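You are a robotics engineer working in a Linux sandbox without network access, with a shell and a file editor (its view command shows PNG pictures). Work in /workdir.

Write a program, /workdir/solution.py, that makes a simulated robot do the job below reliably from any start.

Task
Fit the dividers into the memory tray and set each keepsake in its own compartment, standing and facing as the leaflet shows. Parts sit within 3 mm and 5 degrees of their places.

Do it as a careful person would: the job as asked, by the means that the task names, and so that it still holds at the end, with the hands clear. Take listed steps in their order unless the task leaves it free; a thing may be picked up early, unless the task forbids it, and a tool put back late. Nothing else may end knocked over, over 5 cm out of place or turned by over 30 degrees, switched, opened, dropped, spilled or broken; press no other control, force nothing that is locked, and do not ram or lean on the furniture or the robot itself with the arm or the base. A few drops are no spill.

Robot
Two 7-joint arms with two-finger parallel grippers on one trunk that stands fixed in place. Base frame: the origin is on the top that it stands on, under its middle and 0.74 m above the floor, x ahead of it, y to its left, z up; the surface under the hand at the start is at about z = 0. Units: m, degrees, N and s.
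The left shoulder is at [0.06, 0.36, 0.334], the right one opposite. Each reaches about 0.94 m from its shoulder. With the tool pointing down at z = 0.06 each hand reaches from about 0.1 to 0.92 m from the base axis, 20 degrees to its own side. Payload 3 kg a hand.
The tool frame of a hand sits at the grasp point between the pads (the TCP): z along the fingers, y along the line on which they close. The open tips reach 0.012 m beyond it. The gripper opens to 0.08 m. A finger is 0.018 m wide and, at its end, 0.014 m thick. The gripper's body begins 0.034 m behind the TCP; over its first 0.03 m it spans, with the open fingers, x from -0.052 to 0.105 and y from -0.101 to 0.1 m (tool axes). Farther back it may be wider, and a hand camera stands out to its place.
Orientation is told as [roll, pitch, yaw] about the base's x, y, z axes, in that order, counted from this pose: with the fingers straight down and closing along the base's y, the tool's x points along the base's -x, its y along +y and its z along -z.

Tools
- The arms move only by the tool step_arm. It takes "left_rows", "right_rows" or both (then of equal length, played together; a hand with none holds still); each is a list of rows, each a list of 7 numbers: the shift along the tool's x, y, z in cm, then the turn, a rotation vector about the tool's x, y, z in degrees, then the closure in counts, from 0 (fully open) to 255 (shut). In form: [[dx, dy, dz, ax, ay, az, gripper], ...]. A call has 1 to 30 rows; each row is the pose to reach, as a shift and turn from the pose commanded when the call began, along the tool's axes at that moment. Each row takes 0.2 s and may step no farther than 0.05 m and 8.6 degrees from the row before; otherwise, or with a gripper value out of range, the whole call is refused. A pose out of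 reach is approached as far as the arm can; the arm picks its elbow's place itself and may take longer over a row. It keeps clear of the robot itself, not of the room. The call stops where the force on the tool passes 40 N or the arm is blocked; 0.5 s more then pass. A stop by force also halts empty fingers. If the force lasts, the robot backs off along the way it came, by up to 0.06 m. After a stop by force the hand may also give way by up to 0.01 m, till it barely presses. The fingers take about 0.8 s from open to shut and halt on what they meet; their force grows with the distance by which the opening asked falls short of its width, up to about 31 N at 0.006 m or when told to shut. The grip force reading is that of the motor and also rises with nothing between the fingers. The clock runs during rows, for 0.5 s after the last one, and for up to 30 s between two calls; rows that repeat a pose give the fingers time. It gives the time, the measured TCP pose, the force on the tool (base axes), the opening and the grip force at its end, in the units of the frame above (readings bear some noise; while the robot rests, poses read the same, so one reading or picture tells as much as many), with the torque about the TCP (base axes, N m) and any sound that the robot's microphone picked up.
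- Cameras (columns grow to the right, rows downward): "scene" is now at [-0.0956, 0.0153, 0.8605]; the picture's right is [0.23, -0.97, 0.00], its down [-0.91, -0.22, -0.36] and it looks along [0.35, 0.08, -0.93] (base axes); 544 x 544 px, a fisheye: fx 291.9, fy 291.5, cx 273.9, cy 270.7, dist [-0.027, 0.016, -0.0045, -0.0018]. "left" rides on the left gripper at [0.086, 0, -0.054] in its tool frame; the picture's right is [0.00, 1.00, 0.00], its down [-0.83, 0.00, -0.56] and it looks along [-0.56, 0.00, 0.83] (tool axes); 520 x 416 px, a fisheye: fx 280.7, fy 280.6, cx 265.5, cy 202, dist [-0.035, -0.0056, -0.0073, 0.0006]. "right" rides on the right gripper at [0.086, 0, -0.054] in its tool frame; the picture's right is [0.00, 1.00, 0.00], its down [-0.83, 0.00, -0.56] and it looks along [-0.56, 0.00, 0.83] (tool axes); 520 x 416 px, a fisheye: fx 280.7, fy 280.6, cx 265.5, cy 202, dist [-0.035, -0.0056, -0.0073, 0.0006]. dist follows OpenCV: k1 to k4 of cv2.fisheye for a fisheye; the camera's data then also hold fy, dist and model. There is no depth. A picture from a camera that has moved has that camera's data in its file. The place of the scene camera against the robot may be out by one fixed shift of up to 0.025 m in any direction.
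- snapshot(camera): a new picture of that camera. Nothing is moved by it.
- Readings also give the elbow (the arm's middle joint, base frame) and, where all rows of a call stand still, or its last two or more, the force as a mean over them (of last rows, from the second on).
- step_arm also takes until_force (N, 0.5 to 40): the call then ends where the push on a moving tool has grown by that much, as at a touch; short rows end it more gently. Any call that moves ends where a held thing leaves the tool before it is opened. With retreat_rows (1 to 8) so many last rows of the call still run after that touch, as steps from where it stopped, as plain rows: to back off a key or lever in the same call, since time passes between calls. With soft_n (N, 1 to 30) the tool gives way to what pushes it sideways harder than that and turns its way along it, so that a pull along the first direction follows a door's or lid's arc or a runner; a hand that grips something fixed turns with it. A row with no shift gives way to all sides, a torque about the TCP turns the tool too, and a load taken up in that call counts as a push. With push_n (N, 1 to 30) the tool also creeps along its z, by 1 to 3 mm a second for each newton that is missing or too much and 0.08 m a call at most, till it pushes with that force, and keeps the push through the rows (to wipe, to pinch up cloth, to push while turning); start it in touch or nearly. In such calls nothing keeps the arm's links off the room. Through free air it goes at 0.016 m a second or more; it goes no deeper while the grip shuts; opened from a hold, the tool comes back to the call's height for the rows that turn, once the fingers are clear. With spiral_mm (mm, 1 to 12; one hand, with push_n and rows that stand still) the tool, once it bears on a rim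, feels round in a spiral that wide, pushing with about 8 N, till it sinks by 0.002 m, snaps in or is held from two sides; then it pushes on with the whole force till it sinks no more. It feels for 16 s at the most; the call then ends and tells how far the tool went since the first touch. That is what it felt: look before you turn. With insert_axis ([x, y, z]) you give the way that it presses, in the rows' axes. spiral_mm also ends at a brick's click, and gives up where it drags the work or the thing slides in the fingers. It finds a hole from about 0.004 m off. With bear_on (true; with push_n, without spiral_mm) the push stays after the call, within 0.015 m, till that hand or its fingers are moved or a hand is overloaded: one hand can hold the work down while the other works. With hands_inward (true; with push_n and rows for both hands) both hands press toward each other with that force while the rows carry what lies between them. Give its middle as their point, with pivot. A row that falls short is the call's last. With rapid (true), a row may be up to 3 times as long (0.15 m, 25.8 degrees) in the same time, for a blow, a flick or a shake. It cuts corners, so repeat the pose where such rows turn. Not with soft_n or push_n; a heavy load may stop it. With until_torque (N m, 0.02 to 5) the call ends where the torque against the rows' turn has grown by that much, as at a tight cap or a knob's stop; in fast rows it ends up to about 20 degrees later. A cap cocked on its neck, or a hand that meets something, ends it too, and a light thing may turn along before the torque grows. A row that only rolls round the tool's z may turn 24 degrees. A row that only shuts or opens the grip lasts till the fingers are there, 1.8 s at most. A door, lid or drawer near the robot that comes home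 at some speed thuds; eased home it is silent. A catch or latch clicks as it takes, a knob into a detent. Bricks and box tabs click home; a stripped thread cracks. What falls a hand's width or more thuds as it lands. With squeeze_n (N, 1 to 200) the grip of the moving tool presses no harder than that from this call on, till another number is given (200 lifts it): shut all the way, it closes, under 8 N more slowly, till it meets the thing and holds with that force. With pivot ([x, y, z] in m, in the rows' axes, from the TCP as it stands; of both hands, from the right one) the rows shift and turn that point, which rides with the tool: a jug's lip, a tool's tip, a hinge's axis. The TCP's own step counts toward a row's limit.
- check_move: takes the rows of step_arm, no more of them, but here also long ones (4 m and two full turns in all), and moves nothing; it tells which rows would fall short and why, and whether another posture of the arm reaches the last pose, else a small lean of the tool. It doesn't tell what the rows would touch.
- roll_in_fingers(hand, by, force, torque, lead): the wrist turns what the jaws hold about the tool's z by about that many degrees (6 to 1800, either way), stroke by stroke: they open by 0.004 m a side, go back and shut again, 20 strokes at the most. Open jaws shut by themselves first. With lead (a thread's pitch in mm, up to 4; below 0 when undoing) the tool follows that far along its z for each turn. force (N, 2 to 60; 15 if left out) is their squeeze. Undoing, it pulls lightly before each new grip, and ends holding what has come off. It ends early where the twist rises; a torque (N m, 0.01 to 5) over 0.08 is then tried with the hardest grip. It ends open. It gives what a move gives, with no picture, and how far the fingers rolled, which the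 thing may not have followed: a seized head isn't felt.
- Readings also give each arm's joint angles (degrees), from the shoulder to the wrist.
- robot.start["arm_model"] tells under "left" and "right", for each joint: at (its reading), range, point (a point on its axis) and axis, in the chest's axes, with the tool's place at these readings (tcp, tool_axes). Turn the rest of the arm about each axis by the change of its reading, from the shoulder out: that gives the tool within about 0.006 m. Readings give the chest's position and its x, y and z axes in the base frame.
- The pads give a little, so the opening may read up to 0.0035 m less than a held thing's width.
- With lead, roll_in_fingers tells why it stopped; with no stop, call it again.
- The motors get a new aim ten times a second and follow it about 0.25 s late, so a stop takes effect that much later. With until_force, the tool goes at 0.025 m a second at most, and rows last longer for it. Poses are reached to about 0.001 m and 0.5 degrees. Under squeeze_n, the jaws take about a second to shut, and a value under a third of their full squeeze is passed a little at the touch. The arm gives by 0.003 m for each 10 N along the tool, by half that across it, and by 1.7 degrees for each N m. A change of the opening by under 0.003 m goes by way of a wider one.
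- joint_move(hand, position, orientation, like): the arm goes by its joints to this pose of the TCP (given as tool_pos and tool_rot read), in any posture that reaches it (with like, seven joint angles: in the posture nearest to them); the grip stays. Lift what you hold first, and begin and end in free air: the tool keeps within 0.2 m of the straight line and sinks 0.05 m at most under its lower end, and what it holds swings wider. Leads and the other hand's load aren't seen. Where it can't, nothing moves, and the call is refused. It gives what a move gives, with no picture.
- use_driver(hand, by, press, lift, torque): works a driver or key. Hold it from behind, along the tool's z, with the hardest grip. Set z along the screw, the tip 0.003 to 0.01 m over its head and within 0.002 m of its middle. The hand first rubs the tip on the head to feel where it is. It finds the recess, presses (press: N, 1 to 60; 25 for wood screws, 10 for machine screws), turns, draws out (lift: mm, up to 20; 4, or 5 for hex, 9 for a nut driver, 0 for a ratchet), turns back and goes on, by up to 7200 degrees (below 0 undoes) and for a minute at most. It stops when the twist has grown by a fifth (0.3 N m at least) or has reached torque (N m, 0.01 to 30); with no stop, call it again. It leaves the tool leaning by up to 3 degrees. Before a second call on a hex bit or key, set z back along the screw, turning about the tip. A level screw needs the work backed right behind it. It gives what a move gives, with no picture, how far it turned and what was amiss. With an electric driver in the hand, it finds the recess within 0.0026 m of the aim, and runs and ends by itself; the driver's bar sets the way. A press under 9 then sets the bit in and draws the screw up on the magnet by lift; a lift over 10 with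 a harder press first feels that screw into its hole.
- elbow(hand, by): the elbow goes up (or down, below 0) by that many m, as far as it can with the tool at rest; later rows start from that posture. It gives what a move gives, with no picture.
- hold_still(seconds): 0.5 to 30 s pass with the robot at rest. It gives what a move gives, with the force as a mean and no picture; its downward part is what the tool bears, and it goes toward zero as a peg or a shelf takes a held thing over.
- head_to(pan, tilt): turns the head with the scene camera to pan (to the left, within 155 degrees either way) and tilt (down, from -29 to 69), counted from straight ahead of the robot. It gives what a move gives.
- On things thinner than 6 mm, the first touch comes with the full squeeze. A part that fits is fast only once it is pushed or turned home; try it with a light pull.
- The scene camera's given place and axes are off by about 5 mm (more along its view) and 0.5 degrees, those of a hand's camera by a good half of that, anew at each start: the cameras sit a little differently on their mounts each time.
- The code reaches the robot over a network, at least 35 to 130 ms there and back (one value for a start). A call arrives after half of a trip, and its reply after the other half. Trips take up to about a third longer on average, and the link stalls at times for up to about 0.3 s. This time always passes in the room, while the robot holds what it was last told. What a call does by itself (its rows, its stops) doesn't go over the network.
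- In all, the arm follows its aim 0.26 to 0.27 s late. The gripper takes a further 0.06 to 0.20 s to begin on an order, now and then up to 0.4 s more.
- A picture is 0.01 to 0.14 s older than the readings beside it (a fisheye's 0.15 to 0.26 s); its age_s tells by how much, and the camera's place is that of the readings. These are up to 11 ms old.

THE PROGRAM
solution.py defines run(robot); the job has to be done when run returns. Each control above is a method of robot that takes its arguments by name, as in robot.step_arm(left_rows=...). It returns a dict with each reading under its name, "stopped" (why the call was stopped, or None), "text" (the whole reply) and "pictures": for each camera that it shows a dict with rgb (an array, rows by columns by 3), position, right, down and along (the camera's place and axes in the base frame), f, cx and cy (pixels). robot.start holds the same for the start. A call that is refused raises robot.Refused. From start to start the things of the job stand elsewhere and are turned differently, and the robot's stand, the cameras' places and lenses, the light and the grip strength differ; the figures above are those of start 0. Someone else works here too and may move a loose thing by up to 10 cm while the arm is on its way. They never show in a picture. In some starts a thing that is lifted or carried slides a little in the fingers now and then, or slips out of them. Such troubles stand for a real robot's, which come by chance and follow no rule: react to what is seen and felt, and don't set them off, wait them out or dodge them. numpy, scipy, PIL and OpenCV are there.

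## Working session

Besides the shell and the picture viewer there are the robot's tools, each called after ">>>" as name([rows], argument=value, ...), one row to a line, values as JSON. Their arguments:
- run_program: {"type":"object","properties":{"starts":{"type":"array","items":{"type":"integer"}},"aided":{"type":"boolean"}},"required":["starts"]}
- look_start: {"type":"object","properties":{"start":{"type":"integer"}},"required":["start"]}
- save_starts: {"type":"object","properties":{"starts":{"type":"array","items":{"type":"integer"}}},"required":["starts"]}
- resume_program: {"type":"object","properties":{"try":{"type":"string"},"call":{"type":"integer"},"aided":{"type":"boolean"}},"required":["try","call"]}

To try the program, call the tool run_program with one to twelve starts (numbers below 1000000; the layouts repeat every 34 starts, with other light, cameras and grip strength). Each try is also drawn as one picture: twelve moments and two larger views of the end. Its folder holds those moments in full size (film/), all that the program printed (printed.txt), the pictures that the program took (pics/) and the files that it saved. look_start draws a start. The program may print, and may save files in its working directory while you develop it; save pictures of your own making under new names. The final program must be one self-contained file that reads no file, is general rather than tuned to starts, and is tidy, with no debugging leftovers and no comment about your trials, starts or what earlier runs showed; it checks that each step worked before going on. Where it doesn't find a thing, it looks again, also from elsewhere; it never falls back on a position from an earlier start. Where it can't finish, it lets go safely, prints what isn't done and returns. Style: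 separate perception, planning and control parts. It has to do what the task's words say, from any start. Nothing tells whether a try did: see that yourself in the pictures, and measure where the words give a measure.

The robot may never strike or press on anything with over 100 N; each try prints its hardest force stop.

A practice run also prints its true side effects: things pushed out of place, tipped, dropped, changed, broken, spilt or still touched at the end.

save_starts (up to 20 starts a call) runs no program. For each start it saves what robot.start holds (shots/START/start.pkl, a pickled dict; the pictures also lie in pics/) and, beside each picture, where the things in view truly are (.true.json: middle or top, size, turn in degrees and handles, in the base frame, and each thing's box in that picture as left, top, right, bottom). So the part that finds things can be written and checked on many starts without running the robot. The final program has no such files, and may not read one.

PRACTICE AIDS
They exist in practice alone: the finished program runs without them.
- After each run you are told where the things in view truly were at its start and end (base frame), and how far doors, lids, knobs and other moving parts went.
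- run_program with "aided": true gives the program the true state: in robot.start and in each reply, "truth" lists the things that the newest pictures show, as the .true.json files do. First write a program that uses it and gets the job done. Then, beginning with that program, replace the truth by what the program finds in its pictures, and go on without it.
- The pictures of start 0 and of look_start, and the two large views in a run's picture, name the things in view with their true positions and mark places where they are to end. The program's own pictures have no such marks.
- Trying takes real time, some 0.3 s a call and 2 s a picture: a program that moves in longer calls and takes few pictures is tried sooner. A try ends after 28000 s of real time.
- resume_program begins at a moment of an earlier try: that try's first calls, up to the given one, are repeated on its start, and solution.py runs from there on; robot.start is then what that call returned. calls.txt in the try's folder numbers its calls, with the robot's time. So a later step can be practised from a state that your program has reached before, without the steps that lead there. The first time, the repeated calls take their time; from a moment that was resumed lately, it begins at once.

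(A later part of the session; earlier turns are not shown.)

```bash
cd /workdir; cat build.sh dev/wrap.py dev/load.py dev/t_plan.py dev/t_bundle.py; ls dev runs | head -100
```

```text
#!/bin/sh
cd /workdir
if [ "$1" = final ]; then cat src/*.py | grep -v '# dbg$' > solution.py; else cat src/*.py dev/wrap.py $1 > solution.py; fi
python -m py_compile solution.py


import pickle as _pk, time as _tm, traceback as _tb
np.set_printoptions(suppress=True, linewidth=200, precision=4)
_run = run
class _Rec:
    def __init__(s, r):
        s._r = r; s.start = r.start; s.Refused = r.Refused; s.log = [("start", {}, dict(r.start))]; s.t = {}
    def __getattr__(s, n):
        def f(**k):
            t = _tm.time()
            try:
                r = getattr(s._r, n)(**k)
            except s.Refused as e:
                s.log.append((n, k, "refused: " + str(e))); raise
            s.t[n] = s.t.get(n, 0) + _tm.time() - t
            s.log.append((n, k, dict(r))); return r
        return f
def run(robot):
    import builtins
    rec = _Rec(robot); t = _tm.time(); lines = []
    globals()["print"] = lambda *a: lines.append(f"[{len(rec.log) - 1}] " + " ".join(map(str, a)))
    look = Pilot.look
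    def noted(job, name):
        view = look(job, name); sc = job.scene; c = view.camera
        rec.log[-1][2]["belief"] = dict(name=name, table=(sc.table.low, sc.table.high), camera=(c.mount_error.copy(), c.shift.copy(), c.tint.copy()),
            poses=[t.pose for t in (sc.tray, sc.holder, sc.leaflet, *sc.parts)], fitted=[p.fitted for p in sc.parts])
        return view
    Pilot.look = noted
    try:
        _run(rec)
    except Exception:
        lines.append(_tb.format_exc()); builtins.print(lines[-1][-600:])
    _pk.dump(rec.log, open("rec.pkl", "wb")); open("notes.txt", "w").write("\n".join(lines) + "\n")
    builtins.print(lines[-1][-200:], "| real", round(_tm.time() - t), {k: round(v) for k, v in rec.t.items()})
import pickle,sys,time,glob,os,json
sys.path.insert(0,'/workdir/dev')
for f in sorted(glob.glob('/workdir/src/*.py')): exec(compile(open(f).read(),f,'exec'))
from cam import save,tile
from truth_all import truth
np.set_printoptions(suppress=True,linewidth=160,precision=4)
SH={'memory tray':TRAY,'long divider':LONG_DIVIDER,'short divider':SHORT_DIVIDER,'beach photo block':BEACH_PHOTO,'yellow star':STAR,'toy lighthouse':LIGHTHOUSE,'toy boat':BOAT,'brass compass':COMPASS,'toy beach hut':HUT,'sand bottle':BOTTLE,'sunset photo block':SUNSET_PHOTO,'toy pail':PAIL,'heart keepsake':HEART,'tray leaflet':LEAFLET,'divider holder':HOLDER}
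SYM={'yellow star':72,'toy lighthouse':1,'toy boat':180,'brass compass':90,'toy beach hut':180,'sand bottle':1,'toy pail':1,'long divider':180,'short divider':180,'divider holder':180}
def tpose(t): return flat_pose(*t['centre'][:2],t['yaw'],t['foot_top_z'][0])
def toolof(st,h): return pose(st[h+'_tool_pos'],Rotation.from_euler('xyz',st[h+'_tool_rot'],degrees=True).as_matrix()@np.diag([-1.,1,-1]))
NOB=np.zeros((0,4))
def overlay(v,items,crop=None,zoom=3,gain=1.3,scene=()):
    im=np.clip(v.rgb*gain,0,255).astype(np.uint8)
    o=np.zeros(2)
    if crop is not None:
        c,r=crop; c=v.project(np.array(c)).round().astype(int); o=c-r
        im=cv2.copyMakeBorder(im,400,400,400,400,0)[max(0,o[1]+400):o[1]+400+2*r,max(0,o[0]+400):o[0]+400+2*r]
        if im.shape[:2]!=(2*r,2*r): im=np.zeros((2*r,2*r,3),np.uint8)
    im=cv2.resize(im,None,fx=zoom,fy=zoom,interpolation=cv2.INTER_CUBIC)
    for k,(s,f) in enumerate(items):
        ol=Outline(v,s,f,list(scene)); P=ol.points[ol.match(f,2)[1]]
        for p in v.project(apply(f,P)): cv2.circle(im,tuple((((p-o+.5)*zoom-.5)*16).astype(int)),11,[(0,255,0),(255,0,255)][k%2],-1,cv2.LINE_AA,4)
    return im
def balls_of(st,own=None): return body_balls({h:st[h+'_joint angles'] for h in HANDS},own)
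def draw(v,items,zoom=2,gain=1.2):
    im=cv2.resize(np.clip(v.rgb*gain,0,255).astype(np.uint8),None,fx=zoom,fy=zoom,interpolation=cv2.INTER_CUBIC)
    for s,f in items:
        for p in v.project(apply(f,s.edge_points)): cv2.circle(im,tuple((((p+.5)*zoom-.5)*16).astype(int)),7,(0,255,0),-1,cv2.LINE_AA,4)
    return im
NAMES={'beach photo':'beach photo block','star':'yellow star','lighthouse':'toy lighthouse','boat':'toy boat','compass':'brass compass','heart':'heart keepsake','beach hut':'toy beach hut','sand bottle':'sand bottle','sunset photo':'sunset photo block','pail':'toy pail','long divider':'long divider','short divider':'short divider','tray':'memory tray','leaflet':'tray leaflet'}
def rec(run):
    f=glob.glob(f'/workdir/runs/{int(run):03d}_*/rec.pkl')[0]; return pickle.load(open(f,'rb'))
def snaps(L): return [i for i,(n,k,r) in enumerate(L) if n=='snapshot']
def at(L,i):
    """scene and view as they were at snapshot i"""
    n,k,r=L[i]; name=k['camera']; sc=Scene(); cam=Camera()
    b=r.get('belief')
    if b:
        sc.table=Table(*b['table']); cam=Camera(*b['camera'])
        for t,p in zip((sc.tray,sc.holder,sc.leaflet,*sc.parts),b['poses']): t.pose=p
        for p,f in zip(sc.parts,b['fitted']): p.fitted=f
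    st={}
    for _,_,q in L[:i+1]:
        if isinstance(q,dict): st.update(q)
    hand=(toolof(st,name),st[name+'_grip_width']) if name in HANDS else ()
    return sc,View(r['pictures'][name],cam,sc.table,balls_of(st,name),*hand)
def pics(L,idx,n=3,name='m',gain=1.2):
    ims=[]
    for i in idx:
        im=np.clip(list(L[i][2]['pictures'].values())[0]['rgb']*gain,0,255).astype(np.uint8)
        im=cv2.resize(im,(520,416)).copy(); cv2.putText(im,str(i),(5,15),0,0.5,(255,255,0)); ims.append(im)
    save(name,tile(ims,n))
def recs(pat):
    return [(os.path.basename(os.path.dirname(f)),pickle.load(open(f,'rb'))) for f in sorted(glob.glob(f'/workdir/runs/{pat}*/rec.pkl'))]
def truth_at(L,i):
    return L[i][2].get('truth') or []
def true_error(part,t,tray):
    """error of a truth entry against the part's place: x,y,z mm in the place's frame, yaw"""
    P=flat_pose(*tray['centre'][:2],tray['yaw'])@part.place
    T=flat_pose(*t['centre'][:2],t['yaw'],t['foot_top_z'][0])@pose((0,-0.0019 if part.name=='star' else 0,0))
    e=inverse(P)@T
    return e[:3,3]*1000,(0 if part.period==ROUND else wrap(yaw_of(e),part.period)),t.get('tilt',0)
def judge(T):
    tray=[t for t in T if t['name']=='memory tray'][0]; out=[]
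    for p in leaflet_steps():
        c=[true_error(p,t,tray) for t in T if t['name']==NAMES[p.name]]
        if not c: out.append(p.name[:7]+' ?'); continue
        e,y,tl=min(c,key=lambda q:np.linalg.norm(q[0]))
        bad=np.hypot(*e[:2])>2.6 or abs(y)>4.4 or abs(e[2])>1.5 or tl>3
        out.append(('!!' if bad else '')+f"{p.name[:7]} {e[0]:.1f},{e[1]:.1f}"+(f",z{e[2]:.0f}" if abs(e[2])>.6 else '')+(f" {y:.0f}°" if abs(y)>.9 else '')+(f" t{tl}" if tl else ''))
    return ' | '.join(out)
exec(open('/workdir/dev/load.py').read())
def true_scene(s):
    st=pickle.load(open(f'shots/{s}/start.pkl','rb'))
    sc=Scene(); cam=Camera(); v=View(st['pictures']['scene'],cam,sc.table,balls_of(st))
    sc.table=v.table=measure_table(v); T=truth(s)
    sc.tray.pose=tpose([x for x in T if x['name']=='memory tray'][0]); sc.align_head(v); sc.table=v.table=measure_table(v)
    sc.find_furniture(v); sc.find_dividers(v); sc.survey(v)
    sc.tray.pose=tpose([x for x in T if x['name']=='memory tray'][0])
    for p in sc.parts:
        tt=[x for x in T if x['name']==NAMES[p.name]]
        if tt and not p.is_divider: p.pose=tpose(tt[0])
    return sc
def cached_scene(s):
    f=f'/tmp/scene{s}.pkl'
    if not os.path.exists(f):
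        sc=true_scene(s); pickle.dump((sc.table.low,sc.table.high,[t.pose for t in (sc.tray,sc.holder,sc.leaflet,*sc.parts)]),open(f,'wb'))
    lo,hi,P=pickle.load(open(f,'rb')); sc=Scene(); sc.table=Table(lo,hi)
    for t,p in zip((sc.tray,sc.holder,sc.leaflet,*sc.parts),P): t.pose=p
    return sc
if __name__=='__main__':
  for s in map(int,sys.argv[1:]):
    sc=cached_scene(s); pl=Planner(sc); out=[]; t0=time.time()
    for p in sc.parts:
        if p.pose is None: out.append('?'); continue
        for k in range(4):
            t=time.time(); m=pl.next_move(p); t=time.time()-t
            if m is None: out.append(f'[NONE {p.name} {p.pose[:2,3].round(2)}]'); break
            load=load_of(m.part.solid,inverse(m.hold))
            a=Space(sc,m.hand).path(PARKED,m.pick.joints); b=Space(sc,m.hand,load=load).path(m.pick.joints,m.place.joints)
            ln=np.degrees(np.arcsin(-m.hold[2,0]));out.append(f"{m.hand[0]}{m.cost:.0f}"+(f'/{ln:.0f}' if abs(ln)>1 else '')+(f'g{m.grip.cost:.0f}' if m.grip.cost>.9 else '')+(f'T{t:.0f}' if t>8 else '')+(f'^{m.place.lift*1000:.0f}' if m.place.lift and len(sys.argv)<4 else '')+('' if m.final else f'(stage {m.part.name} {m.part.pose[:2,3].round(2)} {tilt_of(m.hold@DOWN):.0f})')+('' if a and b and len(a)+len(b)==2 else f'<{a and len(a)},{b and len(b)}>'))
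            m.part.pose=m.place.frame
            if m.final: break
        p.pose=sc.target(p); p.fitted=True
    print(s,*out,round(time.time()-t0),flush=True)
exec(open('/workdir/dev/t_slide.py').read().split("if __name__")[0])
import builtins
def cases(pat):
    """views of keepsakes standing on the table, close up, with the truth"""
    out={}
    for n,L in recs(pat):
        for i in snaps(L):
            if L[i][1]['camera']=='scene' or 'belief' not in L[i][2] or i<40: continue
            sc=None
            for p in leaflet_steps()[5:]:
                T=[t for t in truth_at(L,i) if t['name']==NAMES[p.name] and t['tilt']==0 and t['foot_top_z'][0]==0]
                if not T: continue
                pos=np.array(L[i][2]['pictures'][L[i][1]['camera']]['position'])
                if np.linalg.norm(pos-T[0]['centre'])>0.21: continue
                if sc is None: sc,v=at(L,i)
                if np.linalg.norm(apply(inverse(v.tool),T[0]['centre'])[:2])>0.05: continue
                q=[q for q in sc.parts if q.name==p.name][0]
                out.setdefault(p.name,[]).append((n,i,v,sc.solids(q),T[0]))
    return out
C=cases(sys.argv[1])
for p in leaflet_steps()[5:]:
    if len(sys.argv)>2 and not re.search(sys.argv[2],p.name): continue
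    S=p.solid; obs=[]; inst={}; bias={}
    off=pose((0,-0.0019 if p.name=='star' else 0,0))
    for n,i,v,others,t in C[p.name]:
        P=tpose(t)@off; s=sharpen(v,S,P,others)
        if s.edge_share<0.6 or np.linalg.norm(s.pose[:3,3]-P[:3,3])>0.004: continue
        h=apply(inverse(v.tool),t['centre'])[2]; bias.setdefault(0 if h>0.06 else 1 if h>0.022 else 2,[]).append([*((s.pose-P)[:3,3]@v.tool[:3,:3])[:2]*1000,*((s.pose-P)[:3,3]@P[:3,:3])[:2]*1000,s.edge_share])
        ol=Outline(v,S,s.pose,others); px,found=ol.match(s.pose,2.5)
        k=inst.setdefault((n,tuple(t['centre']),t['yaw']),len(inst)); obs.append((k,v,P,ol,px,found))
    flat=np.abs(S.edge_tangents[:,2])<0.05; zs=(S.edge_points[:,2]*1000).round(0)
    size=np.abs(S.edge_points[:,:2]).max(1) if p.period!=ROUND and p.name!='compass' else np.linalg.norm(S.edge_points[:,:2],axis=1)
    keys=sorted({(z,) for z in zs[flat]}); grp=np.array([keys.index((z,)) if f else len(keys) for z,f in zip(zs,flat)])
    ng=len(keys)+1; rnd=p.period in (ROUND,90,72)
    def pts(x):
        g=x[:3*ng].reshape(ng,3)[grp]; E=S.edge_points.copy(); ext=np.array([np.abs(E[grp==k]).max(0) if (grp==k).any() else np.ones(3) for k in range(ng)])[grp]+1e-6
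        E[:,0]+=g[:,0]*MM*E[:,0]/ext[:,0]; E[:,1]+=g[:,0 if rnd else 1]*MM*E[:,1]/ext[:,1]; E[:,2]+=g[:,2]*MM
        return E+[0,x[3*ng]*MM*(p.name in('heart','star')),0]
    def res(x):
        E=pts(x); q=x[3*ng+1:].reshape(-1,3); r=[]
        for k,v,P,ol,px,found in obs:
            F=P@flat_pose(q[k,0]*MM,q[k,1]*MM,q[k,2]); r.append(0.3*np.sum((v.project(apply(F,E[ol.index]))-px)*ol.across,1)[found])
        return np.concatenate([*r,(q/[.3,.3,.3]).ravel()*0.3,x[:3*ng+1]*0.05])
    R=least_squares(res,np.zeros(3*ng+1+3*len(inst)),loss='soft_l1',f_scale=0.2,max_nfev=25)
    cnt=np.bincount(np.concatenate([grp[o[3].index[o[5]]] for o in obs]),minlength=ng)
    print(p.name,len(inst),len(obs),'yoff',R.x[3*ng].round(2),'bias',' | '.join(f'{k}: '+' '.join(f'{a:.1f}' for a in np.mean(b,0)) for k,b in sorted(bias.items())))
    print('    ',' ; '.join(f"z{(keys+[('v',)])[k][0]} n{cnt[k]}: "+(f"r{R.x[3*k]:+.1f}" if rnd else f"x{R.x[3*k]:+.1f} y{R.x[3*k+1]:+.1f}")+f" z{R.x[3*k+2]:+.1f}" for k in range(ng) if cnt[k]>15),flush=True)
dev:
cam.py
kin0.py
load.py
paint0.py
percep0.py
src_v1
t_bias.py
t_bundle.py
t_cell.py
t_drop.py
t_exam.py
t_furn.py
t_hand.py
t_ik.py
t_look.py
t_paint.py
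t_plan.py
t_see.py
t_seq.py
t_shape.py
t_shape2.py
t_slide.py
t_surv.py
t_table.py
t_tray.py
t_wall.py
truth_all.py
wrap.py
x1.py
x10.py
x2.py
x3.py
x4.py
x5.py
x6.py
x7.py
x8.py
x9.py
xlib.py

runs:
003_start0
004_start0
005_start0
006_start0
007_start0
008_start0
009_start18
010_start8
011_start8
012_start8
013_start18
013_start22
013_start31
013_start33
014_start0
015_start0
016_start0
016_start1
016_start5
```

```bash
cd /workdir; for d in runs/016_*; do echo "== $d"; grep -v '  see \|  tray \|  held \|  ref \|  over \|  in \|released' $d/notes.txt | cut -c1-150 | head -120; done
```

```text
== runs/016_start0
[23] left 4 calibrated 0.94 [0.3223 0.1256] -89.77 [-1.4346  0.7429  4.8681] [0.1017 0.1248 0.0206]
[38] right 4 calibrated 0.92 [0.3218 0.1257] -89.72 [-0.7958 -3.1131 -3.2762] [-0.2254  0.1135 -0.3765]
[38] long divider left 8.5 True Grip(width=4, tips=10.5, angle=0, x=93, y=0, cost=6) 0
[51]   gripped 0.0035 4 [ 0.6  0.5 -0.1]
[66]    stop: stopped in row 5 (left hand): the force on the tool changed by as much as was asked; the commanded pose now li
[76]    stop: stopped in row 5 (left hand): the force on the tool changed by as much as was asked; the commanded pose now li
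[86]    stop: stopped in row 7 (left hand): the force on the tool changed by as much as was asked; the commanded pose now li
[96]    stop: stopped in row 6 (left hand): the force on the tool changed by as much as was asked; the commanded pose now li
[106]    stop: stopped in row 6 (left hand): the force on the tool changed by as much as was asked; the commanded pose now li
[108] SETBACK Setback it doesn't find its slots
[168]    stop: stopped (right hand): the force on the tool passed its limit at 83 N (the readings are from after the stop); t
[168]    travel: the right arm didn't get where it was sent
[169]    stop: stopped (right hand): the force on the tool passed its limit at 46 N (the readings are from after the stop); t
[169]    travel: the right arm didn't get where it was sent
[170]    stop: stopped (right hand): the force on the tool passed its limit at 49 N (the readings are from after the stop); t
[170]    travel: the right arm didn't get where it was sent
[170] GIVEUP long divider the right arm didn't get where it was sent
[170] long divider left 8.6 True Grip(width=4, tips=10.5, angle=0, x=93, y=0, cost=6) 0
[183]   gripped 0.0036 4 [ 0.7 -0.9  0.6]
[200]    home [-0.7 -0.1 -1.6 -0.7 -0.6 -3.5] [-0.4  0.3  0.9] [ 0.    0.29 -0.02]
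[206]   error [ 0.7 -0.2 -3.2] [-0.  -2.2  0. ] 0.62
[206] short divider right 7.7 False Grip(width=np.float64(53.03932187463521), tips=10.5, angle=-15, x=np.float64(-57.8467875173176), y=np.float64(15.4
[220]   gripped 0.0032 53.03932187463521 [-0.6 -0.2 -0.1]
[221] SETBACK Setback the fingers didn't close on it
[222] short divider right 6.8 True Grip(width=4, tips=10.5, angle=0, x=-62, y=0, cost=3) 15
[225] SETBACK Setback it isn't where it was
[281]    stop: stopped (right hand): the force on the tool passed its limit at 43 N (the readings are from after the stop); t
[281]    travel: the right arm didn't get where it was sent
[282]    stop: stopped (right hand): the force on the tool passed its limit at 57 N (the readings are from after the stop); t
[282]    travel: the right arm didn't get where it was sent
[283]    stop: stopped (right hand): the force on the tool passed its limit at 47 N (the readings are from after the stop); t
[283]    travel: the right arm didn't get where it was sent
[283] GIVEUP short divider the right arm didn't get where it was sent
[283] short divider right 9.0 False Grip(width=np.float64(98.46410161513774), tips=10.5, angle=-30, x=np.float64(-46.5), y=np.float64(26.8467875173175
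[284]    stop: stopped (right hand): the force on the tool passed its limit at 40 N (the readings are from after the stop); t
[284]    travel: the right arm didn't get where it was sent
[285]    stop: stopped (right hand): the force on the tool passed its limit at 40 N (the readings are from after the stop); t
[285]    travel: the right arm didn't get where it was sent
[286]    stop: stopped (right hand): the force on the tool passed its limit at 40 N (the readings are from after the stop); t
[286]    travel: the right arm didn't get where it was sent
[286] SETBACK Setback the right arm didn't get where it was sent
[286] short divider right 9.0 False Grip(width=np.float64(98.46410161513774), tips=10.5, angle=-30, x=np.float64(-46.5), y=np.float64(26.8467875173175
[287]    stop: stopped (right hand): the force on the tool passed its limit at 40 N (the readings are from after the stop); t
[287]    travel: the right arm didn't get where it was sent
[288]    stop: stopped (right hand): the force on the tool passed its limit at 44 N (the readings are from after the stop); t
[288]    travel: the right arm didn't get where it was sent
[292] SETBACK Setback it isn't where it was
[348]    stop: stopped (right hand): the force on the tool passed its limit at 58 N (the readings are from after the stop); t
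[348]    travel: the right arm didn't get where it was sent
[349]    stop: stopped (right hand): the force on the tool passed its limit at 61 N (the readings are from after the stop); t
[349]    travel: the right arm didn't get where it was sent
[350]    stop: stopped (right hand): the force on the tool passed its limit at 49 N (the readings are from after the stop); t
[350]    travel: the right arm didn't get where it was sent
[350] GIVEUP short divider the right arm didn't get where it was sent
[350] short divider left 10.5 False Grip(width=np.float64(4.0), tips=10.5, angle=0, x=np.float64(70.0), y=np.float64(0.0), cost=6.0) 20
[356] SETBACK Setback it isn't where it was
[411]    stop: stopped (right hand): the force on the tool passed its limit at 40 N (the readings are from after the stop); t
[411]    travel: the right arm didn't get where it was sent
[412]    stop: stopped (right hand): the force on the tool passed its limit at 52 N (the readings are from after the stop); t
[412]    travel: the right arm didn't get where it was sent
[413]    stop: stopped (right hand): the force on the tool passed its limit at 60 N (the readings are from after the stop); t
[413]    travel: the right arm didn't get where it was sent
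[413] GIVEUP short divider the right arm didn't get where it was sent
[413] beach photo left 7.2 True Grip(width=44, tips=7, angle=90, x=0, y=0, cost=0.5) 0
[419] SETBACK Setback it isn't where it was
[423] beach photo right 5.5 True Grip(width=34, tips=7, angle=0, x=0, y=0, cost=0) 0
[434]   gripped 0.0332 34 [-1.4  1.8  1.2]
[446]    stop: stopped in row 4 (right hand): the force on the tool changed by as much as was asked; the commanded pose now l
[447] SETBACK Setback it met something on the way down
[457] beach photo left 7.5 False Grip(width=np.float64(34.0), tips=7, angle=0, x=np.float64(8.0), y=np.float64(0.0), cost=1.0) 20
[461] SETBACK Setback it isn't where it was
[465] beach photo left 7.4 False Grip(width=np.float64(34.0), tips=7, angle=0, x=np.float64(8.0), y=np.float64(0.0), cost=1.0) 20
[469] SETBACK Setback it isn't where it was
[473] beach photo left 7.3 False Grip(width=np.float64(34.0), tips=7, angle=0, x=np.float64(8.0), y=np.float64(0.0), cost=1.0) 20
[477] SETBACK Setback it isn't where it was
[478] star right 1.8 True Grip(width=35, tips=6.5, angle=0, x=0, y=2.5, cost=0) 0
[490]   gripped 0.0352 35 [-0.1  0.1  0. ]
[506]   down 0.0 False [ 0.  -0.3 -2.1]
[510]   error [-2.   3.3  0. ] [0.  0.  0.5] 0.82
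[510] lighthouse right 1.7 True Grip(width=22, tips=16, angle=0, x=0, y=0, cost=0) 0
[513] SETBACK Setback it isn't where it was
[513] lighthouse right 1.7 True Grip(width=22, tips=16, angle=0, x=0, y=0, cost=0) 0
[523]   gripped 0.0211 22 [0.7 1.2 1.3]
[538]    stop: stopped in row 6 (right hand): the force on the tool changed by as much as was asked; the commanded pose now l
[539]   down 0.0 True [ 0.3  0.5 -0.3]
[543]   error [2.8 0.5 0. ] [ 0.  0. -0.] 0.67
[543] boat left 7.7 True Grip(width=12, tips=14.5, angle=0, x=0, y=0, cost=0) 0
[557]   gripped 0.0113 12 [ 1.   0.1 -0.7]
[574]   down 0.0 False [ 0.7  0.3 -0.4]
[578]   error [ 0.3 -0.5  0. ] [0. 0. 2.] 0.87
[578] compass right 2.6 True Grip(width=36, tips=6.5, angle=0, x=0, y=0, cost=0) 0
[591]    stop: stopped in row 4 (right hand): the force on the tool changed by as much as was asked; the commanded pose now l
[591] SETBACK Setback the fingers met something on the way down
[592] compass right 2.6 True Grip(width=36, tips=6.5, angle=0, x=0, y=0, cost=0) 0
[601]    stop: stopped in row 4 (right hand): the force on the tool changed by as much as was asked; the commanded pose now l
[601] SETBACK Setback the fingers met something on the way down
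[602] compass right 2.6 True Grip(width=36, tips=6.5, angle=0, x=0, y=0, cost=0) 0
[611]    stop: stopped in row 4 (right hand): the force on the tool changed by as much as was asked; the commanded pose now l
[611] SETBACK Setback the fingers met something on the way down
[612] compass right 2.6 True Grip(width=36, tips=6.5, angle=0, x=0, y=0, cost=0) 0
[622]   gripped 0.0337 36 [-1.6  1.1 -0.8]
[637]    stop: stopped in row 7 (right hand): the force on the tool changed by as much as was asked; the commanded pose now l
[638]   down 0.0 True [ 0.2 -0.2  0.2]
[642]   error [-0.3  1.8  0. ] [0.  0.  0.3] 0.62
[642] pail left 3.0 False Grip(width=33, tips=15, angle=0, x=0, y=0, cost=0) 0
[655]   gripped 0.0309 33 [ 0.7 -0.9 -0.4]
[670]    stop: stopped in row 6 (left hand): the force on the tool changed by as much as was asked; the commanded pose now li
[671]   down 0.0 True [-1.3  0.2 -0.1]
[674] heart right 7.5 False Grip(width=np.float64(33.3814087656484), tips=6.5, angle=221, x=np.float64(-9.31131270557338), y=np.float64(-1.47880047122
[680] SETBACK Setback it has been moved
[681] heart left 8.6 False Grip(width=np.float64(38.0), tips=6.5, angle=90, x=np.float64(4.898587196589413e-16), y=np.float64(15.0), cost=2.0) 50
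[694]   gripped 0.0367 38.0 [0.9 1.4 0.2]
[708]    stop: stopped in row 6 (left hand): the force on the tool changed by as much as was asked; the commanded pose now li
[709]   down 0.0 True [-0.1  0.  -0.1]
[712] heart right 3.0 True Grip(width=33, tips=6.5, angle=221, x=-3.3, y=3.8, cost=0) 0
[726]   gripped 0.0327 33 [-0.7  0.9 -1.2]
[736]    stop: stopped in row 3 (right hand): the force on the tool changed by as much as was asked; the commanded pose now l
[737] SETBACK Setback it met something on the way down
[792]    stop: stopped (right hand): the force on the tool passed its limit at 40 N (the readings are from after the stop); t
[792]    travel: the right arm didn't get where it was sent
== runs/016_start1
[24] left 4 calibrated 0.92 [0.3517 0.2423] -1.16 [-1.9771 -0.9671 -5.3986] [-0.1222 -0.0737 -0.0181]
[41] right 4 calibrated 0.87 [0.3516 0.2424] -1.36 [ 3.7391  2.0447 -2.004 ] [-0.014  -0.0102 -0.0816]
[41] long divider left 8.1 True Grip(width=4, tips=10.5, angle=0, x=-93, y=0, cost=5) 0
[54]   gripped 0.0035 4 [-0.7  0.6  0.3]
[71]    stop: stopped in row 15 (left hand): the force on the tool changed by as much as was asked; the commanded pose now l
[72]    home [ 0.4 -0.6  1.2  0.4 -0.2  1.1] [-0.4  0.2  0.3] [0. 0. 0.]
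[78]   error [-0.2  0.7  0.5] [ 0. -0.  0.] 0.89
[78] long divider left 7.5 True Grip(width=4, tips=10.5, angle=0, x=-93, y=0, cost=5) 0
[87]   gripped 0.0037 4 [ 0.1 -0.2 -0.7]
[103]    stop: stopped in row 16 (left hand): the force on the tool changed by as much as was asked; the commanded pose now l
[104]    home [-0.  -0.4 -0.8 -0.  -0.5 -0.9] [-0.6 -0.5  0. ] [ 0.01 -0.01  0.03]
[110]   error [0.6 0.6 0.6] [ 0.  -0.3  0. ] 0.91
[110] short divider left 10.1 False Grip(width=np.float64(53.03932187463521), tips=10.5, angle=15, x=np.float64(-57.8467875173176), y=np.float64(-15.4
[121]   gripped 0.0034 53.03932187463521 [-0.   0.3  0.3]
[122] SETBACK Setback the fingers didn't close on it
[123] short divider left 12.4 True Grip(width=4, tips=10.5, angle=0, x=62, y=0, cost=5) 15
[127] SETBACK Setback it isn't where it was
[202]    stop: stopped (left hand): the force on the tool passed its limit at 50 N (the readings are from after the stop); th
[202]    travel: the left arm didn't get where it was sent
[203]    stop: stopped (left hand): the force on the tool passed its limit at 40 N (the readings are from after the stop); th
[203]    travel: the left arm didn't get where it was sent
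[204]    stop: stopped (left hand): the force on the tool passed its limit at 40 N (the readings are from after the stop); th
[204]    travel: the left arm didn't get where it was sent
[204] GIVEUP short divider the left arm didn't get where it was sent
[204] short divider left 12.3 False Grip(width=np.float64(98.46410161513774), tips=10.5, angle=-30, x=np.float64(-46.5), y=np.float64(26.8467875173175
[208] SETBACK Setback it isn't where it was
[283]    stop: stopped (left hand): the force on the tool passed its limit at 86 N (the readings are from after the stop); th
[283]    travel: the left arm didn't get where it was sent
[284]    stop: stopped (left hand): the force on the tool passed its limit at 42 N (the readings are from after the stop); th
[284]    travel: the left arm didn't get where it was sent
[285]    stop: stopped (left hand): the force on the tool passed its limit at 40 N (the readings are from after the stop); th
[285]    travel: the left arm didn't get where it was sent
[285] GIVEUP short divider the left arm didn't get where it was sent
[285] short divider right 11.4 False Grip(width=np.float64(4.0), tips=10.5, angle=0, x=np.float64(70.0), y=np.float64(0.0), cost=6.0) 20
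[292] SETBACK Setback it isn't where it was
[369]    stop: stopped (left hand): the force on the tool passed its limit at 77 N (the readings are from after the stop); th
[369]    travel: the left arm didn't get where it was sent
[370]    stop: stopped (left hand): the force on the tool passed its limit at 40 N (the readings are from after the stop); th
[370]    travel: the left arm didn't get where it was sent
[371]    stop: stopped (left hand): the force on the tool passed its limit at 40 N (the readings are from after the stop); th
[371]    travel: the left arm didn't get where it was sent
[371] GIVEUP short divider the left arm didn't get where it was sent
[371] sunset photo left 5.4 False Grip(width=np.float64(44.0), tips=7, angle=0, x=np.float64(8.0), y=np.float64(0.0), cost=1.5) 0
[375] SETBACK Setback it isn't where it was
[376] sand bottle left 4.0 False Grip(width=np.float64(24.6), tips=9, angle=0, x=np.float64(8.0), y=np.float64(0.0), cost=1.0) 0
[379] SETBACK Setback it isn't where it was
[380] sunset photo left 7.2 False Grip(width=np.float64(55.105117766515306), tips=7, angle=150, x=np.float64(-6.92820323027551), y=np.float64(3.999999
[383] SETBACK Setback it isn't where it was
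[384] sunset photo left 6.3 False Grip(width=np.float64(51.300583890204706), tips=7, angle=15, x=np.float64(7.7274066103125465), y=np.float64(2.070552
[387] SETBACK Setback it isn't where it was
[388] sand bottle left 6.4 False Grip(width=np.float64(24.6), tips=9, angle=15, x=np.float64(7.7274066103125465), y=np.float64(2.070552360820165), cos
[391] SETBACK Setback it isn't where it was
[392] star right 2.6 True Grip(width=35, tips=6.5, angle=180, x=0, y=2.5, cost=0) 0
[398] SETBACK Setback it isn't where it was
[402] star right 3.2 True Grip(width=35, tips=6.5, angle=180, x=0, y=2.5, cost=0) 0
[413]   gripped 0.0353 35 [-0.1 -0.6 -0.3]
[429]   down 0.0 False [ 0.2  0.4 -1.2]
[433]   error [ 1.7 -1.6  0. ] [ 0.  0. -0.] 0.77
[433] lighthouse left 2.9 True Grip(width=22, tips=16, angle=0, x=0, y=0, cost=0) 0
[447]   gripped 0.0213 22 [-0.   0.5  0.5]
[462]    stop: stopped in row 6 (left hand): the force on the tool changed by as much as was asked; the commanded pose now li
[463]   down 0.0 True [ 0.4  0.2 -0.6]
[467]   error [0.3 1.  0. ] [0. 0. 0.] 0.74
[467] boat right 2.1 True Grip(width=12, tips=14.5, angle=0, x=0, y=0, cost=0) 0
[479]   gripped 0.0112 12 [-0.1  0.3 -0.3]
[493]   down 0.0 False [-0.2 -0.5 -0.4]
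[497]   error [-1.3  0.3  0. ] [0. 0. 3.] 0.75
[497] compass right 1.7 True Grip(width=36, tips=6.5, angle=0, x=0, y=0, cost=0) 0
[507]   gripped 0.0335 36 [0.1 0.5 0.2]
[520]    stop: stopped in row 6 (right hand): the force on the tool changed by as much as was asked; the commanded pose now l
[521]   down 0.0 True [ 0.3  0.  -0.6]
[525]   error [ 0.2 -0.6  0. ] [ 0.  0. -0.] 0.78
[525] heart right 2.8 True Grip(width=38, tips=6.5, angle=90, x=0, y=7, cost=1) 0
[534]   gripped 0.0368 38 [ 0.3 -0.3 -0.3]
[549]    stop: stopped in row 6 (right hand): the force on the tool changed by as much as was asked; the commanded pose now l
[550]   down 0.0 True [-0.5 -1.   0.2]
[554]   error [-1.7 -0.6  0. ] [ 0.   0.  -1.1] 0.87
[554] beach hut right 2.8 True Grip(width=28, tips=19, angle=0, x=0, y=0, cost=0) 0
[564]   gripped 0.0273 28 [-0.9  0.5 -0.4]
[576]   down 0.0068 False [-0.3  0.1  6.9]
[580]   error [ 4.3 -0.1  0. ] [0.  0.  0.5] 0.98
[580] sand bottle left 9.9 True Grip(width=24.6, tips=9, angle=0, x=0, y=0, cost=0) 15
[587] SETBACK Setback it isn't where it was
[588] sand bottle left 4.6 False Grip(width=np.float64(24.6), tips=9, angle=-15, x=np.float64(-2.298774904674523e-16), y=np.float64(-8.579144739409624
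[591] SETBACK Setback it isn't where it was
[592] sand bottle left 8.6 True Grip(width=24.6, tips=9, angle=0, x=0, y=0, cost=0) 0
[595] SETBACK Setback it isn't where it was
[596] sand bottle left 8.6 True Grip(width=24.6, tips=9, angle=0, x=0, y=0, cost=0) 0
[599] SETBACK Setback it isn't where it was
[600] sand bottle left 8.5 True Grip(width=24.6, tips=9, angle=0, x=0, y=0, cost=0) 0
[603] SETBACK Setback it isn't where it was
[604] sunset photo right 2.9 True Grip(width=34, tips=7, angle=90, x=0, y=0, cost=0) 0
[610] SETBACK Setback it has been moved
[611] sunset photo right 4.2 True Grip(width=34, tips=7, angle=270, x=0, y=0, cost=0) 0
[621]   gripped 0.0333 34 [-0.1 -0.2 -0.6]
[634]    stop: stopped in row 6 (right hand): the force on the tool changed by as much as was asked; the commanded pose now l
[635]   down 0.0 True [ 0.1 -0.1 -0.3]
[639]   error [-0.5  0.4  0. ] [ 0.   0.  -0.3] 0.89
[639] pail left 5.2 True Grip(width=33, tips=15, angle=0, x=0, y=0, cost=0) 0
[651]   gripped 0.0315 33 [0.4 0.2 0.3]
[667]    stop: stopped in row 7 (left hand): the force on the tool changed by as much as was asked; the commanded pose now li
[668]   down 0.0 True [-1.1  0.2 -1.6]
[672]   error [0.6 4.3 0. ] [ 0.  0. -0.] 0.79
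[675] not done: ['short divider', 'short divider', 'short divider', 'beach photo', 'sand bottle']
== runs/016_start5
[22] left 4 calibrated 0.94 [0.3569 0.2176] -89.91 [ 2.8106  2.9841 -3.3076] [-0.1589  0.0043  0.1191]
[37] right 4 calibrated 0.92 [0.3569 0.2174] -89.91 [-0.5917 -0.3514 -0.9819] [-0.1272  0.127   0.0498]
[37] long divider left 8.5 True Grip(width=4, tips=10.5, angle=0, x=-93, y=0, cost=5) 0
[50]   gripped 0.0033 4 [ 1.  -0.4  0.6]
[66]    stop: stopped in row 16 (left hand): the force on the tool changed by as much as was asked; the commanded pose now l
[67]    home [-0.1 -0.  -0.8 -0.1  0.8 -0.7] [-0.5  0.3  0.5] [ 0.01  0.05 -0.02]
[73]   error [-0.   2.5 -3.7] [ 0.  -0.2  0.1] 0.74
[73] long divider left 9.3 True Grip(width=4, tips=10.5, angle=0, x=93, y=0, cost=6) 0
[84]   gripped 0.0032 4 [ 1.1 -1.  -0. ]
[119]    stop: stopped in row 16 (left hand): the force on the tool changed by as much as was asked; the commanded pose now l
[120]    home [-0.3  2.6  1.3 -0.3  0.8  1.4] [0.3 0.6 0.3] [-0.01  0.12 -0.05]
[126]   error [-1.7  0.1  7.9] [0.  5.3 0.1] 0.83
[126] short divider left 9.2 False Grip(width=np.float64(53.03932187463521), tips=10.5, angle=15, x=np.float64(-57.8467875173176), y=np.float64(-15.49
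[137]   gripped 0.0033 53.03932187463521 [ 0.3 -0.3 -0.4]
[138] SETBACK Setback the fingers didn't close on it
[139] short divider left 8.2 True Grip(width=4, tips=10.5, angle=0, x=-62, y=0, cost=3) 15
[142] SETBACK Setback it isn't where it was
[184]    joint_move refused [ 21.1  37.9  47.9 109.5 -26.1  61.2 -35.5] [ 29.  68.  73.  88. -67.  75. -69.]
[185]    travel: the left arm didn't get where it was sent
[187]    joint_move refused [ 26.1  74.7  83.5  82.2 -86.7  84.6 -48.8] [ 29.  68.  73.  88. -67.  75. -69.]
[188]    travel: the left arm didn't get where it was sent
[190]    joint_move refused [ 28.2  69.9  75.   75.7 -62.7  74.2 -67.5] [ 29.  68.  73.  88. -67.  75. -69.]
[191]    travel: the left arm didn't get where it was sent
[191] GIVEUP short divider the left arm didn't get where it was sent
[191] short divider left 9.7 False Grip(width=np.float64(98.46410161513774), tips=10.5, angle=30, x=np.float64(-46.5), y=np.float64(-26.84678751731759
[197] SETBACK Setback it isn't where it was
[239]    joint_move refused [ 21.4  37.8  47.8 109.4 -26.2  61.6 -35.3] [ 29.  68.  73.  88. -67.  75. -69.]
[240]    travel: the left arm didn't get where it was sent
[242]    joint_move refused [ 26.2  74.8  83.5  81.9 -86.6  84.3 -49.2] [ 29.  68.  73.  88. -67.  75. -69.]
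[243]    travel: the left arm didn't get where it was sent
[245]    joint_move refused [ 28.3  69.9  75.   75.3 -62.5  74.4 -67.5] [ 29.  68.  73.  88. -67.  75. -69.]
[246]    travel: the left arm didn't get where it was sent
[246] GIVEUP short divider the left arm didn't get where it was sent
[246] short divider left 9.7 False Grip(width=np.float64(4.0), tips=10.5, angle=0, x=np.float64(70.0), y=np.float64(0.0), cost=6.0) 0
[252] SETBACK Setback it isn't where it was
[294]    joint_move refused [ 21.3  37.9  47.9 109.4 -25.9  61.5 -35.6] [ 29.  68.  73.  88. -67.  75. -69.]
[295]    travel: the left arm didn't get where it was sent
[297]    joint_move refused [ 26.2  76.5  85.1  81.8 -87.9  85.7 -49. ] [ 29.  68.  73.  88. -67.  75. -69.]
[298]    travel: the left arm didn't get where it was sent
[300]    joint_move refused [ 21.   80.8  86.   87.8 -76.8  81.1 -52.2] [ 29.  68.  73.  88. -67.  75. -69.]
[301]    travel: the left arm didn't get where it was sent
[301] GIVEUP short divider the left arm didn't get where it was sent
[301] beach photo right 6.7 True Grip(width=34, tips=7, angle=0, x=0, y=0, cost=0) 0
[316]   gripped 0.0333 34 [ 0.2 -0.5 -0.5]
[332]   down 0.0175 False [ 0.3  0.9 17.3]
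[336]   error [-0.8  0.9  0. ] [ 0.  0. -0.] 0.9
[336] star right 2.2 True Grip(width=35, tips=6.5, angle=180, x=0, y=2.5, cost=0) 0
[348]   gripped 0.0353 35 [0.6 0.7 0.5]
[363]    stop: stopped in row 7 (right hand): the force on the tool changed by as much as was asked; the commanded pose now l
[364]   down 0.0 True [-0.5 -0.1 -1.6]
[368]   error [1.6 2.3 0. ] [ 0.   0.  -0.3] 0.86
[368] lighthouse right 1.8 True Grip(width=22, tips=16, angle=0, x=0, y=0, cost=0) 0
[378]   gripped 0.0213 22 [ 0.4  0.3 -0.3]
[393]   down 0.0 False [ 0.1  0.5 -0.7]
[397]   error [1.3 0.7 0. ] [ 0.  0. -0.] 0.77
[397] boat right 1.6 True Grip(width=12, tips=14.5, angle=0, x=0, y=0, cost=0) 0
[407]   gripped 0.0112 12 [ 0.6 -1.6 -0.1]
[423]    stop: stopped in row 7 (right hand): the force on the tool changed by as much as was asked; the commanded pose now l
[424]   down 0.0 True [ 0.6 -0.2 -0.3]
[428]   error [ 0.4 -0.3  0. ] [0.  0.  0.5] 0.86
[428] compass right 2.1 True Grip(width=36, tips=6.5, angle=0, x=0, y=0, cost=0) 0
[439]   gripped 0.0338 36 [-1.4  1.1  0. ]
[455]    stop: stopped in row 6 (right hand): the force on the tool changed by as much as was asked; the commanded pose now l
[456]   down 0.0 True [-0.2 -0.3 -0.1]
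[460]   error [-0.4  0.2  0. ] [ 0.   0.  -0.3] 0.72
[460] heart right 6.0 True Grip(width=38, tips=6.5, angle=270, x=0, y=7, cost=1) 15
[465] SETBACK Setback the arm can't reach there
[466] heart left 13.3 True Grip(width=38, tips=6.5, angle=270, x=0, y=7, cost=1) 15
[475] SETBACK Setback the arm can't reach there
[476] heart right 11.1 False Grip(width=np.float64(34.68960784034515), tips=6.5, angle=210, x=np.float64(-1.5276923788646695), y=np.float64(3.64604081
[484] SETBACK Setback the arm can't reach there
[485] heart left 17.0 False Grip(width=np.float64(34.68960784034515), tips=6.5, angle=210, x=np.float64(-1.5276923788646695), y=np.float64(3.646040818
[493] SETBACK Setback the arm can't reach there
[494] GIVEUP heart no hand can get at it
[494] beach hut right 4.7 True Grip(width=30, tips=12, angle=90, x=0, y=0, cost=1) 0
[508]   gripped 0.0291 30 [ 1.1 -0.4 -0.1]
[522]   down 0.0128 False [-0.7  0.2 12.8]
[526]   error [-0.3 -2.5 -0. ] [ 0.   0.  -0.6] 0.84
[526] sand bottle right 2.2 True Grip(width=24.6, tips=9, angle=0, x=0, y=0, cost=0) 0
[536]   gripped 0.0238 24.6 [-0.3 -0.2 -1. ]
[546]    stop: stopped in row 4 (right hand): the force on the tool changed by as much as was asked; the commanded pose now l
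[547] SETBACK Setback it met something on the way down
[557] sand bottle left 9.0 True Grip(width=24.6, tips=9, angle=0, x=0, y=0, cost=0) 0
[561] SETBACK Setback it isn't where it was
[562] sand bottle left 8.7 True Grip(width=24.6, tips=9, angle=0, x=0, y=0, cost=0) 0
[565] SETBACK Setback it isn't where it was
[566] sand bottle left 8.7 True Grip(width=24.6, tips=9, angle=0, x=0, y=0, cost=0) 30
[569] SETBACK Setback it isn't where it was
[570] sand bottle left 8.8 True Grip(width=24.6, tips=9, angle=0, x=0, y=0, cost=0) 0
[573] SETBACK Setback it isn't where it was
[574] sunset photo left 8.0 True Grip(width=34, tips=7, angle=270, x=0, y=0, cost=0) 15
[586]   gripped 0.0334 34 [-0.3  0.2 -0.4]
[598]    stop: stopped in row 5 (left hand): the force on the tool changed by as much as was asked; the commanded pose now li
[599] SETBACK Setback it met something on the way down
[607] sunset photo left 10.8 True Grip(width=44, tips=7, angle=180, x=0, y=0, cost=0.5) 15
[611] SETBACK Setback it isn't where it was
[615] sunset photo left 10.8 True Grip(width=44, tips=7, angle=180, x=0, y=0, cost=0.5) 15
[619] SETBACK Setback it isn't where it was
[623] sunset photo left 10.9 True Grip(width=44, tips=7, angle=180, x=0, y=0, cost=0.5) 15
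[627] SETBACK Setback it isn't where it was
[631] sunset photo left 10.9 True Grip(width=44, tips=7, angle=180, x=0, y=0, cost=0.5) 15
[635] SETBACK Setback it isn't where it was
[636] pail right 1.9 True Grip(width=33, tips=15, angle=0, x=0, y=0, cost=0) 0
[649]   gripped 0.0312 33 [ 1.  -0.8  0. ]
[659]    stop: stopped in row 7 (right hand): the force on the tool changed by as much as was asked; the commanded pose now l
[660] SETBACK Setback it met something on the way down
[713]    joint_move refused [ 21.3  37.9  47.8 109.5 -25.9  61.4 -35.6] [ 29.  68.  73.  88. -67.  75. -69.]
[714]    travel: the left arm didn't get where it was sent
[716]    joint_move refused [ 25.6  74.8  83.3  82.9 -86.8  83.6 -48.7] [ 29.  68.  73.  88. -67.  75. -69.]
[717]    travel: the left arm didn't get where it was sent
[719]    joint_move refused [ 21.1  81.   86.2  87.8 -76.9  81.5 -52.6] [ 29.  68.  73.  88. -67.  75. -69.]
[720]    travel: the left arm didn't get where it was sent
[720] GIVEUP pail the left arm didn't get where it was sent
[725] not done: ['short divider', 'short divider', 'short divider', 'heart', 'sand bottle', 'sunset photo', 'pail']
```

```bash
cd /workdir; cat dev/t_slide.py dev/t_drop.py dev/t_exam.py dev/t_seq.py; ls runs/016_start1; cat runs/016_start1/printed.txt | head -20
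```

```text
exec(open('/workdir/dev/load.py').read())
import re
def episodes(n,L):
    """(name, hand, snapshots while held)"""
    S=snaps(L); out=[]; cur=None
    for line in open(f'runs/{n}/notes.txt'):
        m=re.match(r'\[(\d+)\] (\S.*?) (left|right) [\d.]+ (True|False) Grip',line)
        if m: name,hand=m[2],m[3]
        m=re.match(r'\[(\d+)\]   gripped',line)
        if m: cur=int(m[1])
        m=re.match(r'\[(\d+)\] +(released|SETBACK)',line)
        if m and cur: out.append((name,hand,[s for s in S if cur<s<=int(m[1])])); cur=None
    return out
def state(L,i):
    st={}
    for _,_,q in L[:i+1]:
        if isinstance(q,dict): st.update(q)
    return st
if __name__=='__main__':
  for n,L in recs(sys.argv[1]):
    for name,hand,idx in episodes(n,L):
        rel=[]
        for i in idx:
            st=state(L,i); tool=toolof(st,hand); T=[t for t in truth_at(L,i) if t['name']==NAMES[name]]
            if not T: continue
            t=min(T,key=lambda t:np.linalg.norm(np.array(t['centre'])-tool[:3,3]))
            rel.append((*apply(inverse(tool),t['centre'])*1000,wrap(t['yaw']-yaw_of(tool),180),t['tilt'],st[hand+'_grip_width']*1000))
        rel=np.array(rel); d=rel-rel[0]; d[:,3]=wrap(d[:,3],180)
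        if np.abs(d[:,:3]).max()>1.8 or np.abs(d[:,3:5]).max()>2.2:
            print(n[9:],name,hand,idx,' '.join(f'({a[0]:.1f},{a[1]:.1f},{a[2]:.1f} y{a[3]:.0f} t{a[4]:.0f} w{a[5]:.1f})' for a in d[1:]))
exec(open('/workdir/dev/t_slide.py').read().split("if __name__")[0])
rows={}
for n,L in recs(sys.argv[1]):
    txt=open(f'runs/{n}/notes.txt').read()
    for name,hand,idx in episodes(n,L):
        if 'divider' in name or len(idx)<3: continue
        m=[m for m in re.finditer(r'\[(\d+)\]   down (\S+) (\S+)',txt) if int(m[1])>=idx[-1]-1]
        if not m or int(m[0][1])>idx[-1]+6: continue
        m=m[0]; rel=[]
        for i in idx[-3:]:
            T=[t for t in truth_at(L,i) if t['name']==NAMES[name]]; tool=toolof(state(L,i),hand)
            if T: rel.append(apply(inverse(tool),T[0]['centre'])); y0=T[0]['yaw']-yaw_of(tool)
        j=int(m[1]); tool=toolof(state(L,j),hand); tool2=toolof(state(L,j+1),hand)
        k=[s for s in snaps(L) if s>j+1][0]; T=[t for t in truth_at(L,k) if t['name']==NAMES[name]]
        if not T or not rel: continue
        d=(np.array(T[0]['centre'])-apply(tool,np.mean(rel,0)))@tool[:3,:3]*1000
        rows.setdefault(name,[]).append(f"{n[9:]}:{j} L{float(m[2])*1000:.0f}{m[3][0]} ({d[0]:.1f},{d[1]:.1f} {wrap(T[0]['yaw']-yaw_of(tool)-y0):.0f}°)")
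for k,v in rows.items(): print(k[:9],' | '.join(v))
exec(open('/workdir/dev/t_slide.py').read().split("if __name__")[0])
def exam_cases(pat):
    for n,L in recs(pat):
        name=None
        for line in open(f'runs/{n}/notes.txt'):
            m=re.match(r'\[(\d+)\] (\S.*?) (left|right) [\d.]+ (True|False) Grip',line)
            if m: name,hand=m[2],m[3]
            m=re.match(r'\[(\d+)\]   error (.*)',line)
            if m:
                i=int(m[1]); sc,v=at(L,i)
                p=[p for p in sc.parts if p.name==name and p.pose is not None and not p.fitted and sc.in_tray(p.pose[:3,3])][-1]
                T=[t for t in truth_at(L,i) if t['name']==NAMES[name]]
                t=min(T,key=lambda t:np.linalg.norm(np.array(t['centre'])-p.pose[:3,3])) if T else None
                yield n,i,sc,v,p,t,m[2],L
def terr(sc,p,t):
    P=tpose(t)@pose((0,-0.0019 if p.name=='star' else 0,0)); e=inverse(sc.target(p))@P
    return e[:3,3]*1000,(0 if p.period==ROUND else wrap(yaw_of(e),p.period))
if __name__=='__main__':
  for n,i,sc,v,p,t,txt,L in exam_cases(sys.argv[1]):
    if len(sys.argv)>2 and not re.search(sys.argv[2],p.name): continue
    sc.follow_tray.__func__.__globals__['print']=lambda *a:None
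    sc.follow_tray(v); P0=p.pose; share=sc.examine(v,p); e=inverse(sc.target(p))@p.turned_like(p.pose,sc.target(p))
    te,ty=terr(sc,p,t); d=(e[:3,3]*1000-te)
    sys.stdout.write(f"{n[4:]}:{i} {p.name[:9]:9s} true {te.round(1)} {ty:.0f} t{t['tilt']} | est-true {d.round(1)} in tool {(d@sc.target(p)[:3,:3].T@v.tool[:3,:3])[:2].round(1)} {rotation_vector(e).round(1)} e{share:.2f}\n")
exec(open('/workdir/dev/t_slide.py').read().split("if __name__")[0])
def seq(run,end,name):
    L=recs(run)[0][1]; lines=open(f'runs/{run}/notes.txt').read().split('\n')
    start=max(int(m[1]) for l in lines if (m:=re.match(r'\[(\d+)\] \S.*? (left|right) [\d.]+ (True|False) Grip',l)) and int(m[1])<end)
    for i in range(start+1,end+1):
        c,k,r=L[i]
        if c=='snapshot' and k['camera'] in HANDS:
            sc,v=at(L,i); T=[t for t in truth_at(L,i) if t['name']==NAMES[name]]
            if T:
                t=min(T,key=lambda t:np.linalg.norm(np.array(t['centre'])-v.tool[:3,3]))
                print(i,'TRUE in tool',(apply(inverse(v.tool),t['centre'])*1000).round(1),round(wrap(t['yaw']-yaw_of(v.tool))),'t',t['tilt'],t['centre'],'w',state(L,i)[k['camera']+'_grip_width'])
        for l in lines:
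            if l.startswith(f'[{i}]') and 'tray' not in l: print('    ',re.sub(' +',' ',l)[:100])
for a in sys.argv[1:]:
    r,e,n=a.split(':'); print('==',a); seq(r,int(e),n)
calls.txt
film
film.png
notes.txt
pics
printed.txt
rec.pkl
solution.py
[675] not done: ['short divider', 'short divider', 'short divider', 'beach photo', 'sand bottle'] | real 1288 {'head_to': 1, 'joint_move': 443, 'snapshot': 189, 'step_arm': 349, 'check_move': 16, 'hold_still': 11}
```

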